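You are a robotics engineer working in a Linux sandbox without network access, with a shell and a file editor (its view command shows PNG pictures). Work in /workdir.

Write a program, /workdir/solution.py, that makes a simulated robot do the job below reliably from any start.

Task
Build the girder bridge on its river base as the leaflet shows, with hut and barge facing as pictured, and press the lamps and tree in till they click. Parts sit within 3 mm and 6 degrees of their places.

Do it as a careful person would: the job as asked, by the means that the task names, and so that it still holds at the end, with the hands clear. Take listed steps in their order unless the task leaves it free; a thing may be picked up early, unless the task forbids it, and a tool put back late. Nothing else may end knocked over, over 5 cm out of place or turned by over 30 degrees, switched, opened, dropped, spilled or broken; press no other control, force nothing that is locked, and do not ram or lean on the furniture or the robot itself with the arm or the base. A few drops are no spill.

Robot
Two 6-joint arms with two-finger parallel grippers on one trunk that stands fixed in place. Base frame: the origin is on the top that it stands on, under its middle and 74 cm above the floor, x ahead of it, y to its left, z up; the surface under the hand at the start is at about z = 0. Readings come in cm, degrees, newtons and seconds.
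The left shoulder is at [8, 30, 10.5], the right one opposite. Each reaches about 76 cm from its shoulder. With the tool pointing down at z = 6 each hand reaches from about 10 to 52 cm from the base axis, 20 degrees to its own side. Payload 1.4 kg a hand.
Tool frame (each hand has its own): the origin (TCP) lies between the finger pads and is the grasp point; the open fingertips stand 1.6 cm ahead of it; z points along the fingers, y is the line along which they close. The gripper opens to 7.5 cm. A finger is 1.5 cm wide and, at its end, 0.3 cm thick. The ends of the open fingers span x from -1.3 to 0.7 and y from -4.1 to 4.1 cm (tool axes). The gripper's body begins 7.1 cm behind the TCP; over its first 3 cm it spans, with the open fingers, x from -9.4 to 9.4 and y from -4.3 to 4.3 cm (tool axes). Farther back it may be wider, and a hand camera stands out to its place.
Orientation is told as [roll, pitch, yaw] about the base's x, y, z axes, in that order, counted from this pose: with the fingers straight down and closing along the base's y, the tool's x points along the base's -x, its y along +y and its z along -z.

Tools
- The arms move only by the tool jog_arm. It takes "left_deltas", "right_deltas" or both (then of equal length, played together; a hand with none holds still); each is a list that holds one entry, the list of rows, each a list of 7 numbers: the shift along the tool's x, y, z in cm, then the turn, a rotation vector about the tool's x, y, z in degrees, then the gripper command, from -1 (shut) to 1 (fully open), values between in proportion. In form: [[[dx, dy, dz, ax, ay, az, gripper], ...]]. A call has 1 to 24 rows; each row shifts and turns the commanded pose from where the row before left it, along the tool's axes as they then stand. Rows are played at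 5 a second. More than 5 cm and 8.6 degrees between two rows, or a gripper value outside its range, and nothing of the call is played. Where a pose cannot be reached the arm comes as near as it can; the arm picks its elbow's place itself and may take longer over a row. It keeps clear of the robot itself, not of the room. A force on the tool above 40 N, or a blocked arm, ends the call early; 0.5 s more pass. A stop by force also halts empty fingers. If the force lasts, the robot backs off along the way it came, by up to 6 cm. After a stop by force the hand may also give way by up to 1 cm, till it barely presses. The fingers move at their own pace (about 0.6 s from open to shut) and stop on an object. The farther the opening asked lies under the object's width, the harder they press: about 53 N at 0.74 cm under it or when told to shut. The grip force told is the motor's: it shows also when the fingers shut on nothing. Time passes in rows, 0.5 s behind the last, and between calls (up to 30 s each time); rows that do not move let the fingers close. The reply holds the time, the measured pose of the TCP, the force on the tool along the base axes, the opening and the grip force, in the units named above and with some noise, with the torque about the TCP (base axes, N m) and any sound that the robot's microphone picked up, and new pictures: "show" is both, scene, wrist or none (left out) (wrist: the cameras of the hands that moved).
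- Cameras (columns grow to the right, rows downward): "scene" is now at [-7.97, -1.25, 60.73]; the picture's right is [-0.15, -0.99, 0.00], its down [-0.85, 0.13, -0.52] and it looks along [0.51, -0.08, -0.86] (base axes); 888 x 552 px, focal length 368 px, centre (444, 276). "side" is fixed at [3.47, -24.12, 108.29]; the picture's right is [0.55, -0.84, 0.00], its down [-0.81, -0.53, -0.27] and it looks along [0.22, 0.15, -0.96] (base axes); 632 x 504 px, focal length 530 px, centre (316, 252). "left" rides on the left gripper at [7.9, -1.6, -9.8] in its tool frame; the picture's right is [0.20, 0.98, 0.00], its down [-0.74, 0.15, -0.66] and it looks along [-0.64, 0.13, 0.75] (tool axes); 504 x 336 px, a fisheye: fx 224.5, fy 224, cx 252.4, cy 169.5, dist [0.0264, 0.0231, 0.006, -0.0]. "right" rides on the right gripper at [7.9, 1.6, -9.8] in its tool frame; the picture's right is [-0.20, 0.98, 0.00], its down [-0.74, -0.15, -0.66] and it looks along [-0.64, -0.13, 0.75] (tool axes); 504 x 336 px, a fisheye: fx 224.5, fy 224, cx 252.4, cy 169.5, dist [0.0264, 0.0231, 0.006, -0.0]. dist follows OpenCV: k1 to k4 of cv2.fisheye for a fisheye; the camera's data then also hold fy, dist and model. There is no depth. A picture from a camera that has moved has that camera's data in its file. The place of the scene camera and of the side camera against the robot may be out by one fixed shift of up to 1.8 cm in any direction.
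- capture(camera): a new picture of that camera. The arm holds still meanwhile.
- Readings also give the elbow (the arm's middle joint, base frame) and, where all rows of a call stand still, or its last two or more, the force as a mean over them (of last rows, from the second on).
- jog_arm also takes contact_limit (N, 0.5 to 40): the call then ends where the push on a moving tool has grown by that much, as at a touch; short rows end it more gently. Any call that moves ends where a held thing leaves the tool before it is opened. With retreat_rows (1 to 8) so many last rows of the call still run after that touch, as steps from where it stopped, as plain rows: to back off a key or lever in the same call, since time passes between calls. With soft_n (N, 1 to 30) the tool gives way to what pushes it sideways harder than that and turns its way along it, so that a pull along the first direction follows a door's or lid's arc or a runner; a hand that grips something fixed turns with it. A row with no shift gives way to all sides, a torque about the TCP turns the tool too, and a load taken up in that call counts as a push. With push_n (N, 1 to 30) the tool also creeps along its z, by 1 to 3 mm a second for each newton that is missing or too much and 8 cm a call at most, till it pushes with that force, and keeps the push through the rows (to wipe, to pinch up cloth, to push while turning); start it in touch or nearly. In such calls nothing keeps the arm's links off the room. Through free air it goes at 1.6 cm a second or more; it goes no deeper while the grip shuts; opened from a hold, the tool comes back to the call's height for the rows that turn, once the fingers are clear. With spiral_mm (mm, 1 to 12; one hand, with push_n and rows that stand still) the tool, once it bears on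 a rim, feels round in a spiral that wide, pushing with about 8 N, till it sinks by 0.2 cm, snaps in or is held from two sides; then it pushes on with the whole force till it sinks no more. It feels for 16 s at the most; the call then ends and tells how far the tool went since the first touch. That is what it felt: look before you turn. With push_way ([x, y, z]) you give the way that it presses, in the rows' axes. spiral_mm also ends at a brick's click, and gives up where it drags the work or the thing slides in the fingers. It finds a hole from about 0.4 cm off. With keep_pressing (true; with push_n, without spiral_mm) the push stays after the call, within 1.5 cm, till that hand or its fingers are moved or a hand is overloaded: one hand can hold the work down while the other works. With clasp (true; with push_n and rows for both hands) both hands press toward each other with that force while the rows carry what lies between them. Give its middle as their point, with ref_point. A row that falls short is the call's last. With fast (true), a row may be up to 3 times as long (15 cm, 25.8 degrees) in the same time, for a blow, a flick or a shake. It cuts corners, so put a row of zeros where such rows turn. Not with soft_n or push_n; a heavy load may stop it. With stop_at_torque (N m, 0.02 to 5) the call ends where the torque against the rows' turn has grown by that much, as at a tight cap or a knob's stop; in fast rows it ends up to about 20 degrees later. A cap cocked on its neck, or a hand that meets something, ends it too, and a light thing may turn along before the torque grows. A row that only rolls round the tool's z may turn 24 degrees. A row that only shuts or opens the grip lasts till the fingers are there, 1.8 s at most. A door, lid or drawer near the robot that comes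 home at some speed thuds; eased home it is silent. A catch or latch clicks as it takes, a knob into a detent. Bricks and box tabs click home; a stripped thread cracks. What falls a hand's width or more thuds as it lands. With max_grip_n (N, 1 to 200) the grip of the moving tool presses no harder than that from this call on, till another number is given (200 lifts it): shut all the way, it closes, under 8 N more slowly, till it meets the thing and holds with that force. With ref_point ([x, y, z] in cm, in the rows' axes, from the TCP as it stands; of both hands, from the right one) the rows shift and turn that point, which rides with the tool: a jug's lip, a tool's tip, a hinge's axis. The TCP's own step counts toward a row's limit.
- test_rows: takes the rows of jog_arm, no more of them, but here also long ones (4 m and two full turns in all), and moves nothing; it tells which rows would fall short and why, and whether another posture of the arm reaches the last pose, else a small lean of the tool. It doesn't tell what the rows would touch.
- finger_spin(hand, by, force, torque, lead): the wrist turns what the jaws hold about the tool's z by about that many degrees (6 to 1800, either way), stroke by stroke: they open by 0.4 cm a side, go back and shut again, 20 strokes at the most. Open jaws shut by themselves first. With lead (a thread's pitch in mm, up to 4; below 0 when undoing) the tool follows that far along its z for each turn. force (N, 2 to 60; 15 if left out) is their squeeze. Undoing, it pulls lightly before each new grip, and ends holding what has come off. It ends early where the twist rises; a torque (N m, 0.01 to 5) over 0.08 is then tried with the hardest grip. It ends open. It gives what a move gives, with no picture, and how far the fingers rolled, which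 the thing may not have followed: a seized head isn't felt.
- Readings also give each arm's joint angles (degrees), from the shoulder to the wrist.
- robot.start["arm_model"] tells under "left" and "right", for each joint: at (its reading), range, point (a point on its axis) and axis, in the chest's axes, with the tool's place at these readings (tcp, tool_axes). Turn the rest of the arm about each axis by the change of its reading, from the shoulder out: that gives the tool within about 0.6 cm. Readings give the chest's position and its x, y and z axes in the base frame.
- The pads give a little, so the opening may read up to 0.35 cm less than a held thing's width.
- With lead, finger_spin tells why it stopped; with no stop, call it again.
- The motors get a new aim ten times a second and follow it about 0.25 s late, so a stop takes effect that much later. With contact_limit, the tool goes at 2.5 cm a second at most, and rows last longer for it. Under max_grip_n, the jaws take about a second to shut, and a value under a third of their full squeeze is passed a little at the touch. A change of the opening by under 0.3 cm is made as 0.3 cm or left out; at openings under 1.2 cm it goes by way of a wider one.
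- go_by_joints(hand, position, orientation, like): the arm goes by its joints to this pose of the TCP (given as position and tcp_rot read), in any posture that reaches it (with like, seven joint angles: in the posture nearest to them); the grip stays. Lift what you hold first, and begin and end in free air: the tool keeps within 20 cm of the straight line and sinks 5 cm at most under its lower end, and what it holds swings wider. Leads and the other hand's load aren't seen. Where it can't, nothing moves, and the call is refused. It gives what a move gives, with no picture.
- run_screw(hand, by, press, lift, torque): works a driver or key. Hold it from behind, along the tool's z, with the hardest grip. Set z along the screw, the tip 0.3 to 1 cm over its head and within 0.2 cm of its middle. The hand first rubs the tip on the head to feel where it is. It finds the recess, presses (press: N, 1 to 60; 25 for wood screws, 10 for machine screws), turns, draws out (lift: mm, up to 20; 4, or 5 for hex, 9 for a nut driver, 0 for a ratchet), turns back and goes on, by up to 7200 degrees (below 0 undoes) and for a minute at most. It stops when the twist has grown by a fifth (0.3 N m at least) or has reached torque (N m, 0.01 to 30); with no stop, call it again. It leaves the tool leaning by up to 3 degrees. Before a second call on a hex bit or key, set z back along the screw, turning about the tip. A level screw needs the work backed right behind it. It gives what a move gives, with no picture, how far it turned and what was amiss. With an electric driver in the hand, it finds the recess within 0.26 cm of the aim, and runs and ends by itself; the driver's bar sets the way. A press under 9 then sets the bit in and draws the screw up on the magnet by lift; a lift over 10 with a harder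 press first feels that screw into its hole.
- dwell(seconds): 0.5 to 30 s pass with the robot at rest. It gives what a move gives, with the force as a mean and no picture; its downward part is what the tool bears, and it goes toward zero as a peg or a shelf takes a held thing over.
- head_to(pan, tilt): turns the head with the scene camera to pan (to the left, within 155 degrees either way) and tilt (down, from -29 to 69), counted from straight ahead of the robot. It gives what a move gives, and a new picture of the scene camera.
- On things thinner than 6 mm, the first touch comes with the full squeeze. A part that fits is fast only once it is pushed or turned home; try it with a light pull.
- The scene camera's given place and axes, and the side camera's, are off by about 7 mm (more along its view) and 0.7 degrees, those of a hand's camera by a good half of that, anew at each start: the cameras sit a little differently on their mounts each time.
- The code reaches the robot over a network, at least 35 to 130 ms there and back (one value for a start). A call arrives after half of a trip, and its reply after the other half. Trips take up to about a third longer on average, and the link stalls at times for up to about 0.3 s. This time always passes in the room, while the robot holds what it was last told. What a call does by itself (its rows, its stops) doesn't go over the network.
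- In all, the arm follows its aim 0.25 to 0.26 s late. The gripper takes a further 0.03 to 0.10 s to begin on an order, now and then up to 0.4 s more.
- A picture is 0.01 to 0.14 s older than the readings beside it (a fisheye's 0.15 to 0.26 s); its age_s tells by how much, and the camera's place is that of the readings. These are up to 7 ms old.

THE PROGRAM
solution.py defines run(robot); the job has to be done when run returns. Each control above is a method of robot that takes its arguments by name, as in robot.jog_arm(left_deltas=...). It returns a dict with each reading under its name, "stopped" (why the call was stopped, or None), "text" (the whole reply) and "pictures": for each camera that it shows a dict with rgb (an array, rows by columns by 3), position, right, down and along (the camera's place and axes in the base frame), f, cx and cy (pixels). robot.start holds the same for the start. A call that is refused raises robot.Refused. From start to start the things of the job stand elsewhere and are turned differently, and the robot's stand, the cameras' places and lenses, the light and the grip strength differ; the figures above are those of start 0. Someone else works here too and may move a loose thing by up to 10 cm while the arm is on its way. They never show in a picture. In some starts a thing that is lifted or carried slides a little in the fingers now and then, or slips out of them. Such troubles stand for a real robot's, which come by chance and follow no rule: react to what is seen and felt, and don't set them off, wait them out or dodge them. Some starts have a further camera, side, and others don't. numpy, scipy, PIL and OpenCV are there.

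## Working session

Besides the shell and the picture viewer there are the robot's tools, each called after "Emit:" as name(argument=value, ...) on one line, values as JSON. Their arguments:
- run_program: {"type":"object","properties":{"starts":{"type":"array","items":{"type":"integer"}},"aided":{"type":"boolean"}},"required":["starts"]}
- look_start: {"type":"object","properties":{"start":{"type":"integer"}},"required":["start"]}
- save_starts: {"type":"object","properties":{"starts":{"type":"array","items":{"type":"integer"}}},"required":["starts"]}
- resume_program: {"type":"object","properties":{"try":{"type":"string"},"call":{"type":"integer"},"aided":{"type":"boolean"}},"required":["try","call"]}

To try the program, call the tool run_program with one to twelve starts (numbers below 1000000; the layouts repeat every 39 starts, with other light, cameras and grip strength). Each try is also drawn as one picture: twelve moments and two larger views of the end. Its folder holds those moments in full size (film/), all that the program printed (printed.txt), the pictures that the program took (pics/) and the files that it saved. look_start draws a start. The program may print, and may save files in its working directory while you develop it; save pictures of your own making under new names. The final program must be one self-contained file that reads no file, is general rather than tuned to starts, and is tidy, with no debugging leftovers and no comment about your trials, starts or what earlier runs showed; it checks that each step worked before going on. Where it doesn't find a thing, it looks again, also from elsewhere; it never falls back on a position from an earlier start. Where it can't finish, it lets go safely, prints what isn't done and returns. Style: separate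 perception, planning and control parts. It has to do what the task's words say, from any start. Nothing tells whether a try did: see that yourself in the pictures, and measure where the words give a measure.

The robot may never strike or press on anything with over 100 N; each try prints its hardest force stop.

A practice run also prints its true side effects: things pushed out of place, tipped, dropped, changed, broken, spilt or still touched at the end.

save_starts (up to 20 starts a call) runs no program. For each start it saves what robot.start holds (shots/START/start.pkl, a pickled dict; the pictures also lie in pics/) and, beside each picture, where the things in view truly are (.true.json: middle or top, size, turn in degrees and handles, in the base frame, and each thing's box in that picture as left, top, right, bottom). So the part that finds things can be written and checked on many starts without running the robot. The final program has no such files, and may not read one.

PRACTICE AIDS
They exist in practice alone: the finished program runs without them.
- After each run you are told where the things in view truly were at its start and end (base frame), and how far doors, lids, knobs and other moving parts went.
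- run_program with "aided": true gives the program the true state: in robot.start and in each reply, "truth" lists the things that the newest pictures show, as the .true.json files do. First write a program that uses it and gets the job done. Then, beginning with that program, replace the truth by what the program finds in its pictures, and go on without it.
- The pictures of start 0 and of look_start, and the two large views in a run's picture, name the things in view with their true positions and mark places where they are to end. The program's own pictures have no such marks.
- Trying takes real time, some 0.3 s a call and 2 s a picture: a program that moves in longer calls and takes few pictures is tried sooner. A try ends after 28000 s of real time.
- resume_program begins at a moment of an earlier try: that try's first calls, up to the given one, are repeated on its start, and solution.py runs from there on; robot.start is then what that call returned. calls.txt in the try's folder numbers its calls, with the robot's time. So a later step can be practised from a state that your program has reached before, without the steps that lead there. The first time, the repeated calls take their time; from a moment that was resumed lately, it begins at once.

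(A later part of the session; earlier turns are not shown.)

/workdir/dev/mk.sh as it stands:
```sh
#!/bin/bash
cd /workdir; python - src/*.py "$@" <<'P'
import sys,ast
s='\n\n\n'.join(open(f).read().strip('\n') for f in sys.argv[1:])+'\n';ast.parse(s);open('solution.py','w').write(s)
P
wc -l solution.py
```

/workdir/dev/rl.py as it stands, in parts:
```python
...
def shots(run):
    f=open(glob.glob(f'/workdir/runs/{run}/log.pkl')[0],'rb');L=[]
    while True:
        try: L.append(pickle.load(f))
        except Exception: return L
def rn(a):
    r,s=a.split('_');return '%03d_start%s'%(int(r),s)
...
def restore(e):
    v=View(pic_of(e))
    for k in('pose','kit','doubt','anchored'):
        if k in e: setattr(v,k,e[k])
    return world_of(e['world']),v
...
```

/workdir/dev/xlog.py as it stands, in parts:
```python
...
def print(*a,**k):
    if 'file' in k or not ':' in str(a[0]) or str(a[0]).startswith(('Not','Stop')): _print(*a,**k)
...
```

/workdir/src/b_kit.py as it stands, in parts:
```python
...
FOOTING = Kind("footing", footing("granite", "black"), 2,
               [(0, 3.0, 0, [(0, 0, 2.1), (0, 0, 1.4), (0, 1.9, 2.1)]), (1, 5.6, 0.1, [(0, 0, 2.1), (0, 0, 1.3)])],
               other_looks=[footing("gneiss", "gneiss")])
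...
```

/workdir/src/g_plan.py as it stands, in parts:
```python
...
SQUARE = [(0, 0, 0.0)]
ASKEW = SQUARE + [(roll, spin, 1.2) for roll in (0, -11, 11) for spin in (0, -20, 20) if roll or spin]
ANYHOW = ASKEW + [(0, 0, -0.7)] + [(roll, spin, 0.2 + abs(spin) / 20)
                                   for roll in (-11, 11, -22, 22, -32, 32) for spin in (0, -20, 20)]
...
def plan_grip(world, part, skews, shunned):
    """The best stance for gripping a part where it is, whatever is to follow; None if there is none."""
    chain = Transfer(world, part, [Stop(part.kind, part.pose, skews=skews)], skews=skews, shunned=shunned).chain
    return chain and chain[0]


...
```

```bash
cd /workdir/dev; cat par.sh; cat t111.py; diff -r ../src_bak021 ../src | head -300
```

```text
#!/bin/bash
# par.sh script args... : runs each arg separately, two at a time
s=$1; shift; printf '%s\n' "$@" | xargs -P2 -n1 python $s
from rl import *
import time,sys
G=Stop.__init__.__globals__
def make(skews):
    def init(self, kind, pose, cost=0.0, spare=1.4, skew=False):
        sk=skews if skew and not kind.round else [(0,0,0)]
        variants = [(kind.levelled(pose) @ twin, np.eye(4),
                     shift(*FINGERTIP) @ turn(0, roll * DEG) @ turn(2, spin * DEG) @ shift(*-FINGERTIP),
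                     cost + 0.3 * abs(roll) + 0.2 * abs(spin), spare + more)
                    for twin in kind.symmetries for roll, spin,more in sk]
        self.rests, self.leans, self.skews, self.extra, self.spares = (np.array(column) for column in zip(*variants))
        self.costs = self.examined = None
        self.stances = {}
    return init
P=itertools.product
OLD=[(r,s,1.2*bool(r or s)) for r,s in P((0,-11,11),(0,-20,20))]
SETS={'old':OLD,'r11':OLD+[(r,0,0) for r in (-11,11)],'r22':OLD+[(r,0,0.2) for r in (-22,22)],'r22s':OLD+[(r,s,0.2+abs(s)/20) for r,s in P((-22,22),(0,-20,20))],'r33':OLD+[(r,s,0.2+abs(s)/20) for r,s in P((0,-22,22,-33,33),(0,-20,20,-35,35))]}
def trial(w,p):
    out=[]
    for k,s in SETS.items():
        Stop.__init__=make(s);t=time.process_time();st=plan_grip(w,p,[])
        if st: return k,time.process_time()-t
    return 'none',time.process_time()-t
if __name__=='__main__':
    S=shots(rn('21_274'));w,v=restore(S[39]);w.wary=False
    p=[p for p in w.parts if p.kind is FOOTING and p.seat is None][0];p.sure=True;p.slack=.3
    if sys.argv[1]=='0': print('case',trial(w,p))
    rng=np.random.default_rng(int(sys.argv[1]));tot=0;res=[]
    runs=sorted(glob.glob('/workdir/runs/018_*')+glob.glob('/workdir/runs/02[01]_*'))[int(sys.argv[1])::2]
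    for d in runs:
        f=open(d+'/log.pkl','rb')
        for i in range(60):
            w=world_of(pickle.load(f)['world'])
            if w.parts and not w.missing(): break
        else: continue
        w.wary=False;parts=[p for p in w.parts if p.sure]
        for a in w.arms: a.joints=a.parked
        for p in parts:
            if p.kind in GIRDERS or p.kind.round or p.pose[2,2]<.9: continue
            for _ in range(5):
                for _ in range(30):
                    a=rng.uniform(0,7);c=p.centre[:2]+rng.uniform(4,10)*np.array([math.cos(a),math.sin(a)])
                    Q=shift(*c)@turn(2,math.atan2(p.pose[1,0],p.pose[0,0]));pts=apply(Q,skin(p.kind.shape,1.0));h=ground_height(*pts.T[:2])
                    w.parts=parts
                    if np.ptp(h)==0 and h[0]<1 and pts[:,0].min()>-47 and pts[:,1].max()<55 and Space(w.obstacles([p,TABLE,BOARD])).room_at(pts+h[0]*UP,2).min()>.5: break
                else: continue
                tot+=1;q=Part(p.kind,shift(z=h[0])@Q);q.sure=True;q.slack=.3
                w.parts=[q]+([o for o in parts if o.kind in GIRDERS] if p.kind not in (HUT,BARGE) else [])
                room=Space(w.obstacles([q,TABLE,BOARD])).room_at(pts+h[0]*UP,8).min();r=[distance(c,(a.stand@a.foot)[:2,3]) for a in w.arms]
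                if room>7 and 17<min(r)<55: continue
                k,t=trial(w,q)
                if k!='old': print(d[-3:],p.kind.name,c.round(),'room %.1f r%.0f'%(room,min(r)),k,'%.1f'%t,flush=True)
                res.append(k)
    print(tot,{k:res.count(k) for k in set(res)})
diff -r ../src_bak021/c_arm.py ../src/c_arm.py
25,26c25,26
<         self.low = np.array([-171.5 if hand == "left" else -146.5, -86.5, 31.5, -86.5, -86.5, -116.5]) * DEG
<         self.high = np.array([146.5 if hand == "left" else 171.5, 116.5, 173.5, 86.5, 86.5, 116.5]) * DEG
---
>         self.told_low = np.array([-171.5 if hand == "left" else -146.5, -86.5, 31.5, -86.5, -86.5, -116.5]) * DEG
>         self.told_high = np.array([146.5 if hand == "left" else 171.5, 116.5, 173.5, 86.5, 86.5, 116.5]) * DEG
99a100,108
> 
>     @property
>     def low(self):
>         """The lowest told joint angles at which the true ones are within the limits as well."""
>         return self.told_low - np.minimum(self.errors[self.OFFSET], 0)
> 
>     @property
>     def high(self):
>         return self.told_high - np.maximum(self.errors[self.OFFSET], 0)
diff -r ../src_bak021/g_plan.py ../src/g_plan.py
9a10,15
> # How the fingers may close on a part: their roll and spin against it in degrees, and how much wider they open.
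> SQUARE = [(0, 0, 0.0)]
> ASKEW = SQUARE + [(roll, spin, 1.2) for roll in (0, -11, 11) for spin in (0, -20, 20) if roll or spin]
> ANYHOW = ASKEW + [(0, 0, -0.7)] + [(roll, spin, 0.2 + abs(spin) / 20)
>                                    for roll in (-11, 11, -22, 22, -32, 32) for spin in (0, -20, 20)]
> 
273c279
<     A girder may lean a little in its slot. With skew, the fingers may close askew and so pull the part straight.
---
>     A girder may lean a little in its slot. Fingers that close askew pull the part straight.
276c282
<     def __init__(self, kind, pose, cost=0.0, spare=1.4, skew=False):
---
>     def __init__(self, kind, pose, cost=0.0, spare=1.4, skews=SQUARE):
278d283
<         skews = list(itertools.product((0, -11, 11), (0, -20, 20))) if skew and not kind.round else [(0, 0)]
281,282c286,288
<                      cost + 0.035 * lean ** 2 + 0.3 * abs(roll) + 0.2 * abs(spin), spare + 1.2 * bool(roll or spin))
<                     for twin in kind.symmetries for lean in leans for roll, spin in skews]
---
>                      cost + 0.035 * lean ** 2 + 0.3 * abs(roll) + 0.2 * abs(spin) + 3 * (wider < 0), spare + wider)
>                     for twin in kind.symmetries for lean in leans
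>                     for roll, spin, wider in (SQUARE if kind.round else skews)]
323c329
<     def __init__(self, world, part, goals, detours=(), skew=False, handovers=False, shunned=()):
---
>     def __init__(self, world, part, goals, detours=(), skews=SQUARE, handovers=False, shunned=()):
333c339
<         self.stops = [Stop(part.kind, part.pose, skew=skew), *goals, *detours]
---
>         self.stops = [Stop(part.kind, part.pose, skews=skews), *goals, *detours]
533c539
<                                 roundabout and not girder, handovers, shunned)
---
>                                 ASKEW if roundabout and not girder else SQUARE, handovers, shunned)
545c551
<     transfer = goals and Transfer(world, part, goals, (), part.kind not in GIRDERS, False, shunned)
---
>     transfer = goals and Transfer(world, part, goals, (), SQUARE if part.kind in GIRDERS else ASKEW, False, shunned)
549c555
< def plan_grip(world, part, shunned):
---
> def plan_grip(world, part, skews, shunned):
551c557
<     chain = Transfer(world, part, [Stop(part.kind, part.pose, skew=True)], skew=True, shunned=shunned).chain
---
>     chain = Transfer(world, part, [Stop(part.kind, part.pose, skews=skews)], skews=skews, shunned=shunned).chain
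diff -r ../src_bak021/k_build.py ../src/k_build.py
72,75c72
<         """Picks up a part that lies awkwardly in any way it can, or else moves what crowds the parts or the seat."""
<         for part in parts:
<             if part.pose[2, 2] < 0.97 and (stance := self.fresh_grip(part)):
<                 return self.handler.take(part, stance)
---
>         """Picks up a part that lies awkwardly, or moves what crowds the parts or the seat, or grips a part anyhow."""
76a74,77
>         cornered = not clearing and self.tries[seat] > 2 and seat.kind not in GIRDERS
>         for part in parts:
>             if (cornered or part.pose[2, 2] < 0.97) and (grip := self.fresh_grip(part, ANYHOW if cornered else ASKEW)):
>                 return self.handler.take(part, grip)
112c113
<     def fresh_grip(self, part):
---
>     def fresh_grip(self, part, skews=SQUARE):
114c115
<         stance = plan_grip(self.world, part, self.shunned)
---
>         stance = plan_grip(self.world, part, skews, self.shunned)
```

```bash
cd /workdir/dev; cat > t115.py <<'E'
from rl import *
import time
S=shots(rn('21_274'));w,v=restore(S[39]);w.wary=False
p=[p for p in w.parts if p.kind is FOOTING and p.seat is None][0];p.sure=True;p.slack=.3
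for name,sk in (('sq',SQUARE),('askew',ASKEW),('any',ANYHOW)):
    t=time.process_time();st=plan_grip(w,p,sk,[]);print(name,bool(st),time.process_time()-t)
E
python t115.py; ./par.sh mock.py 14 30 2>&1 | tail -20
```

```text
sq False 0.07231438999999995
askew False 0.13051764500000007
any True 0.26826470400000013
The bridge is built.
1083.1999999999987 169.549304312 [('left lamp', 0.5), ('right lamp', 0.5), ('tree', 0.5)]
The bridge is built.
1069.4000000000012 186.207955344 [('left lamp', 0.5), ('right lamp', 0.5), ('tree', 0.4)]
```

```bash
cd /workdir; cat src/k_build.py src/j_hand.py
```

```text
class Builder:
    """Fills the seats in the leaflet's order, and goes on from whatever a setback has left."""

    TRIES_PER_SEAT, TIME_LIMIT = 12, 3600

    def __init__(self, robot):
        self.rig = Rig(robot)
        self.world, self.surveyor = self.rig.world, Surveyor(self.rig)
        self.handler = Handler(self.surveyor)
        self.shunned, self.tries, self.unseen = [], dict.fromkeys(SEATS, 0), 0

    def build(self):
        self.surveyor.get_bearings()
        self.fill_seats()
        if not self.held_part():
            self.surveyor.review([seat for seat in SEATS if seat.kind in (*GIRDERS, BARGE, HUT)])
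            self.fill_seats()

    def fill_seats(self):
        while (seat := self.next_seat()) and self.rig.reply["time_s"] < self.TIME_LIMIT:
            self.tries[seat] += 1
            try:
                self.fill(seat)
            except Setback as setback:
                print(f"{seat.name}: {setback}")

    def next_seat(self):
        return next((seat for seat in SEATS if not self.world.seated(seat) and self.tries[seat] < self.TRIES_PER_SEAT
                     and all(self.world.seated(host) for host in seat.hosts)), None)

    def held_part(self):
        """The part that a hand still holds, if any. One that has left the fingers is put in doubt."""
        for arm in self.world.arms:
            if arm.load:
                part, arm.load = arm.load, None
                self.rig.play(arm, still=2)
                if arm.gap > 0.12:
                    arm.load = part
                    self.unseen = 0 if refit_held(self.world, arm, self.rig.look(arm)) else self.unseen + 1
                    return part
                part.pose = part.kind.settled(part.pose)
                part.question()
        self.unseen = 0
        return None

    def fill(self, seat):
        """Brings a part to the seat, or does what has to be done first."""
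        world, held = self.world, self.held_part()
        if held:
            return self.go_on_with(held, seat)
        if self.tries[seat] > 1 and not self.surveyor.review(seat.hosts):
            raise Setback("what is to carry the part has come loose")
        self.surveyor.update(seat.kind)
        parts = world.loose(seat.kind)
        for part in in_the_way(world, seat):
            if part not in parts:
                return self.execute(plan_setting_aside(world, part, self.shunned, [seat.pose[:3, 3]]))
            if part.kind.round and lies_at(part.kind, part.pose, seat.pose, 0.9, 14):
                return self.press_home(part, seat)
            if lies_at(part.kind, part.pose, seat.pose, 0.6) and self.surveyor.inspect(part, seat):
                return part.settle_in(seat)
            parts = [part]
        transfer = plan_transfer(world, seat, parts, self.shunned)
        if transfer:
            return self.execute(transfer, seat)
        self.tries[seat] += 1 if parts else 3
        if not parts:
            raise Setback("the part is not to be found")
        return self.make_room(seat, parts)

    def make_room(self, seat, parts):
        """Picks up a part that lies awkwardly, or moves what crowds the parts or the seat, or grips a part anyhow."""
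        clearing = plan_clearing(self.world, [seat.pose[:3, 3], *(part.centre for part in parts)], parts, self.shunned)
        cornered = not clearing and self.tries[seat] > 2 and seat.kind not in GIRDERS
        for part in parts:
            if (cornered or part.pose[2, 2] < 0.97) and (grip := self.fresh_grip(part, ANYHOW if cornered else ASKEW)):
                return self.handler.take(part, grip)
        for part in parts:
            part.question()
        return self.execute(clearing)

    def go_on_with(self, held, seat):
        """Brings a part that is in a hand to the seat if it can, or else puts it down."""
        if self.unseen < 2:
            transfer = held.kind is seat.kind and plan_transfer(self.world, seat, [held], self.shunned)
            if transfer:
                return self.execute(transfer, seat)
            transfer = plan_setting_aside(self.world, held, self.shunned)
            if transfer:
                return self.execute(transfer)
        return self.handler.release(self.world.holder(held))

    def execute(self, transfer, seat=None):
        if not transfer:
            raise Setback("there is no way to bring the part there")
        part, giving = transfer.part, None
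        for number, stance in enumerate(transfer.chain):
            try:
                if number % 2 == 0:
                    if stance:
                        self.handler.take(part, stance, giving)
                    giving = None
                elif stance.in_air:
                    self.handler.carry(stance, 0)
                    giving = stance
                else:
                    final = seat if stance is transfer.chain[-1] else None
                    self.confirm(part, final, self.handler.put(stance, final))
            except Setback:
                self.shunned.append((stance.arm, stance.tool))
                raise

    def fresh_grip(self, part, skews=SQUARE):
        """A stance for gripping a part where it is, if possible unlike the earlier ones; None if there is none."""
        stance = plan_grip(self.world, part, skews, self.shunned)
        self.shunned += [(stance.arm, stance.tool)] if stance else []
        return stance

    def press_home(self, part, seat):
        part.pose = seat.pose
        stance = self.fresh_grip(part)
        if not stance:
            return self.make_room(seat, [part])
        self.handler.press_home(part, stance)
        return self.confirm(part, seat, self.rig.look(stance.arm))

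    def confirm(self, part, seat, view):
        """Checks that a part that has been let go rests where it should. Lamps and tree must also have clicked."""
        if seat and (self.rig.clicked if part.kind.round else self.surveyor.inspect(part, seat, view)):
            part.settle_in(seat)
        elif (seat and not slots_for(part.kind)) or not refit_resting(self.world, part, view):
            part.question()
            raise Setback(f"the {part.kind.name} does not rest where it was put")

    def withdraw(self):
        """Puts down what is still in a hand, and parks both arms."""
        for _ in range(3):
            try:
                held = self.held_part()
                if held:
                    self.handler.release(self.world.holder(held))
                return self.rig.make_way(None)
            except Setback as setback:
                print(f"withdrawing: {setback}")


def run(robot):
    builder = Builder(robot)
    try:
        builder.build()
    except Setback as setback:
        print(f"Stopped: {setback}")
    builder.withdraw()
    undone = [seat.name for seat in SEATS if not builder.world.seated(seat)]
    print("Not done: " + ", ".join(undone) if undone else "The bridge is built.")
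class Insertion:
    """Lines a load up over its socket and lowers it home. If it lands on the rim, it is lifted to try a bit aside.

    The hand that holds a girder sees it edge on, so the other hand comes to witness how it goes into its deck.
    A girder is tried rather inside of its slot than outside, where it could miss the deck.
    """

    AROUND = np.array([(0, 0), (0, 0), (0.16, 0.16), (-0.16, -0.16), (0.16, -0.16), (-0.16, 0.16)])
    ALONG = np.array([(0.03, 0), (0.08, 0), (-0.03, 0), (0.03, 0.11), (0.03, -0.11), (0.15, 0), (0.03, 0.26),
                      (0.03, -0.26)])

    def __init__(self, surveyor, arm, wanted, seat):
        self.surveyor, self.rig, self.arm, self.backdrop = surveyor, surveyor.rig, arm, None
        self.witness = next(other for other in surveyor.world.arms if other is not arm)
        self.part, self.kind, self.wanted, self.seat, self.target = arm.load, arm.load.kind, wanted, seat, wanted
        self.rim = PIN + 0.3  # a pin's height on the rim as the pictures give it: that of its highest landing

    def perform(self):
        """Gives the arm whose camera has the best view of the result."""
        girder, inward = self.kind in GIRDERS, np.sign(BRIDGE_X - self.wanted[0, 3])
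        lower = self.slip_in if girder else self.press_in if self.kind.round else self.push_in
        if girder and self.seat:
            self.backdrop = self.surveyor.look_on(self.witness, self.part, self.seat)
        self.rig.clicked = False
        for aside in self.ALONG * (inward, 1) if girder else self.AROUND:
            self.line_up(aside, self.kind.lift - 0.8, 0.085 if girder else 0.11)
            if lower(aside):
                self.rig.ease(self.arm)
                return self.witness if self.backdrop else self.arm
            self.rig.lift(self.arm, shift(z=self.kind.lift - 0.4) @ self.arm.tool)
        raise Setback(f"the {self.kind.name} does not go in")

    def tool_at(self, aside, height):
        return shift(*aside, height) @ self.target @ inverse(self.arm.hold)

    def measure(self, aside=(0, 0), bent=True):
        """Finds load and socket in the same pictures, and gives their misfit."""
        world, view = self.rig.world, self.rig.look(self.arm, bent)
        if not refit_held(world, self.arm, view) and not bent:
            raise Setback(f"the {self.kind.name} is not clearly seen in the hand")
        offset = seat_offset(world, self.seat, self.wanted, view)
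        if self.backdrop:
            view = self.rig.look(self.witness)
            other_offset = seat_offset(world, self.seat, self.wanted, view)
            view.backdrop = self.backdrop
            refit_witnessed(world, self.arm, view, other_offset @ inverse(offset))
        target = offset @ self.wanted
        self.target = self.kind.nearest_twin(target, self.part.pose) if self.kind.round else target
        return misfit(self.kind, self.part.pose, shift(*aside) @ self.target)

    def line_up(self, aside, height, tolerance):
        """Each correction comes down from above, so that the joints' friction acts as it will in lowering."""
        for _ in range(6):
            self.rig.slide(self.arm, self.tool_at(aside, height + 0.7), self.tool_at(aside, height), pace=0.35)
            if np.linalg.norm(self.rig.force(self.arm)) > 12:
                raise Setback("the hand has met something")
            beside, lowest, _ = self.measure(aside, bent=False)
            if beside < tolerance and lowest > self.kind.depth:
                break

    def slip_in(self, aside):
        """Lowers a girder with hardly any push, as that might tip the deck. Tells whether it has gone in."""
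        tool = self.tool_at(aside, 0.3)
        for low_enough in (0.66, 0.3):
            self.rig.slide(self.arm, tool, pace=0.2)
            beside, *heights = self.measure(aside)
            if beside > 0.4 or np.mean(heights) > low_enough or max(heights) > low_enough + 0.2:
                return False
            tool = shift(z=-max(np.mean(heights), 0.05)) @ self.arm.tool
        return True

    def push_in(self, aside):
        """Lowers a loosely fitting part until it is home or the push grows. Tells whether it has gone in."""
        for share, depth, near, low in ((1, 0.1, 0.25, 0.12), (0, 0.12, 0.4, 0.28), (0, 0.25, 0.4, 0.28)):
            self.rig.slide(self.arm, self.tool_at(share * aside, -depth), pace=0.25)
            push = self.rig.force(self.arm)[2]
            beside, lowest, highest = self.measure()
            if lowest > 0.5 or push > 14:
                break
            if (beside < near and highest < low) or (push > 7 and beside < 0.25 and highest < 0.45):
                return True
        return False

    def press_in(self, aside):
        """Sets a pin into its hole, and presses it if it is held low and from above. Tells whether it is in."""
        def is_in():
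            beside, lowest, _ = self.measure()
            height = lowest + 0.015 * self.rig.force(self.arm)[2]
            self.rim = np.clip(height, self.rim, PIN + 0.5)
            return beside < 0.5 and height < self.rim - 0.4

        self.rig.slide(self.arm, self.tool_at(aside, -0.15), pace=0.25)
        if not (self.rig.clicked or is_in()):
            return False
        if self.arm.tool[2, 2] < -0.8 and self.arm.tool[2, 3] - self.target[2, 3] < 4.8:
            self.rig.press(self.arm)
        else:
            self.rig.slide(self.arm, self.tool_at((0, 0), -0.15), pace=0.25)
        return self.rig.clicked or is_in()


class Handler:
    """Takes parts up and puts them down, and checks each move in the picture of the hand's camera."""

    def __init__(self, surveyor):
        self.surveyor, self.rig, self.world = surveyor, surveyor.rig, surveyor.world

    def take(self, part, stance, giving=None, lifting=True):
        """Grips a part and lifts it, or, with the stance of a giving arm, takes it over in the air."""
        rig, arm = self.rig, stance.arm
        if not giving:
            rig.make_way(arm)
        rig.travel(arm, arm.joints_for(shift(*stance.away) @ stance.tool), stance.gap)
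        above = arm.tool
        try:
            self.close_on(part, stance)
            if giving:
                self.loosen(giving)
            elif lifting:
                rig.lift(arm, headroom(self.world, arm, shift(z=part.kind.lift) @ arm.tool))
        except Setback:
            arm.load = None
            if not giving:
                part.pose = stance.rest
                part.question()
            rig.grip(arm, stance.gap)
            rig.slide(arm, above)
            raise
        if giving:
            self.let_go(giving)
            rig.park(giving.arm)
        refit_held(self.world, arm, rig.look(arm))

    def close_on(self, part, stance):
        rig, arm = self.rig, stance.arm

        def measured_tool(slide, spin):
            if not refit_resting(self.world, part, rig.look(arm), slide, spin) and not stance.in_air:
                raise Setback(f"the {part.kind.name} is not where it was")
            return part.kind.nearest_twin(part.pose, stance.rest) @ stance.reach

        tool = measured_tool(0.45, 5)
        rig.reach(arm, shift(*0.8 * stance.away) @ tool, tool, tolerance=0.3)
        tool = measured_tool(0.2, 2)
        rig.reach(arm, tool, tolerance=0.17)
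        rig.grip(arm, 0)
        if not -0.58 < arm.gap - stance.width < 0.3:
            raise Setback(f"the fingers have not closed well on the {part.kind.name}")
        miss = untwist(inverse(tool) @ arm.tool) * ALONG_PADS
        arm.load, part.clarity = part, 0.62
        arm.hold = arm.firm_hold = inverse(stance.grasp @ twist(miss))

    def loosen(self, giving):
        """Opens the giving hand. If the taking hand has caught one of its fingers, it grips the part again."""
        self.rig.grip(giving.arm, giving.gap)
        if giving.arm.gap < giving.gap - 0.8:
            self.rig.grip(giving.arm, 0)
            raise Setback("the hands are in each other's way")

    def carry(self, stance, rise):
        """Brings the load to where it is to be left, or so far above. Gives the pose in which it is to be left."""
        rig, arm = self.rig, stance.arm
        wanted = stance.tool @ inverse(stance.grasp)

        def require_planned_grasp():
            slid = stance.grasp @ arm.hold
            tip = apply(stance.grasp, FINGERTIP)
            if (distance(apply(slid, tip), tip) > 0.55 or angle_between(slid, np.eye(4)) > 8 * DEG
                    or not hand_fits(self.world, arm, wanted @ inverse(arm.hold))):
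                raise Setback(f"the {arm.load.kind.name} has slid in the fingers")

        require_planned_grasp()
        rig.make_way(arm)
        tool = shift(z=rise) @ wanted @ inverse(arm.hold)
        rig.travel(arm, arm.joints_for(headroom(self.world, arm, tool) if rise else tool))
        if not refit_held(self.world, arm, rig.look(arm)) and not stance.in_air:
            raise Setback(f"the {arm.load.kind.name} is not clearly seen in the hand")
        require_planned_grasp()
        return wanted

    def put(self, stance, seat=None):
        """Leaves the load on the ground, in a slot or in its seat, and gives a view of it."""
        rig, arm = self.rig, stance.arm
        part, onlooker = arm.load, arm
        wanted = self.carry(stance, part.kind.lift)
        above = arm.tool
        try:
            if seat or part.kind in GIRDERS:
                onlooker = Insertion(self.surveyor, arm, wanted, seat).perform()
            else:
                tool = wanted @ inverse(arm.hold)
                rig.slide(arm, shift(z=0.8) @ tool, still=0)
                rig.slide(arm, shift(z=-0.15) @ tool, pace=0.25)
        except Setback:
            if arm.gap > 0.12:
                rig.lift(arm, above)
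            raise
        self.leave(stance)
        view = rig.look(onlooker)
        rig.make_way(arm)
        return view

    def press_home(self, part, stance):
        """Presses anew a part that stands in its hole. It is not drawn out, as the river base might come along."""
        self.take(part, stance, lifting=False)
        self.rig.press(stance.arm)
        self.leave(stance)

    def leave(self, stance):
        stance.arm.load.pose, stance.arm.load.clarity = stance.rest, 0.0
        self.let_go(stance)

    def let_go(self, stance):
        stance.arm.load = None
        self.rig.grip(stance.arm, stance.gap)
        self.rig.slide(stance.arm, shift(*stance.away) @ stance.arm.tool, pace=0.7)

    def release(self, arm):
        """Lowers the load by feel on to free ground, however it lies in the fingers, and lets it go."""
        rig, part, tools = self.rig, arm.load, plan_release(self.world, arm)
        if tools is None:
            raise Setback(f"there is no room to put the {part.kind.name} down")
        rig.make_way(arm)
        rig.travel(arm, arm.joints_for(tools[0]))
        rig.slide(arm, tools[1], pace=0.3, contact_limit=9)
        arm.load, part.pose = None, part.kind.settled(part.pose)
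        part.question()
        rig.grip(arm, WIDEST)
        rig.slide(arm, tools[0])
```

```bash
cd /workdir; dev/mk.sh; python dev/lint.py; grep -n "open(\|pickle\|xlog" solution.py; rm -rf src_bak022; cp -r src src_bak022; cp solution.py /tmp/solution022.py; md5sum solution.py
```

```text
2790 solution.py
unused ['_', 'run', '__init__']
undefined {'setback', 'refusal'}
b2b49024cc32b801576cb831403dfc1b  solution.py
```

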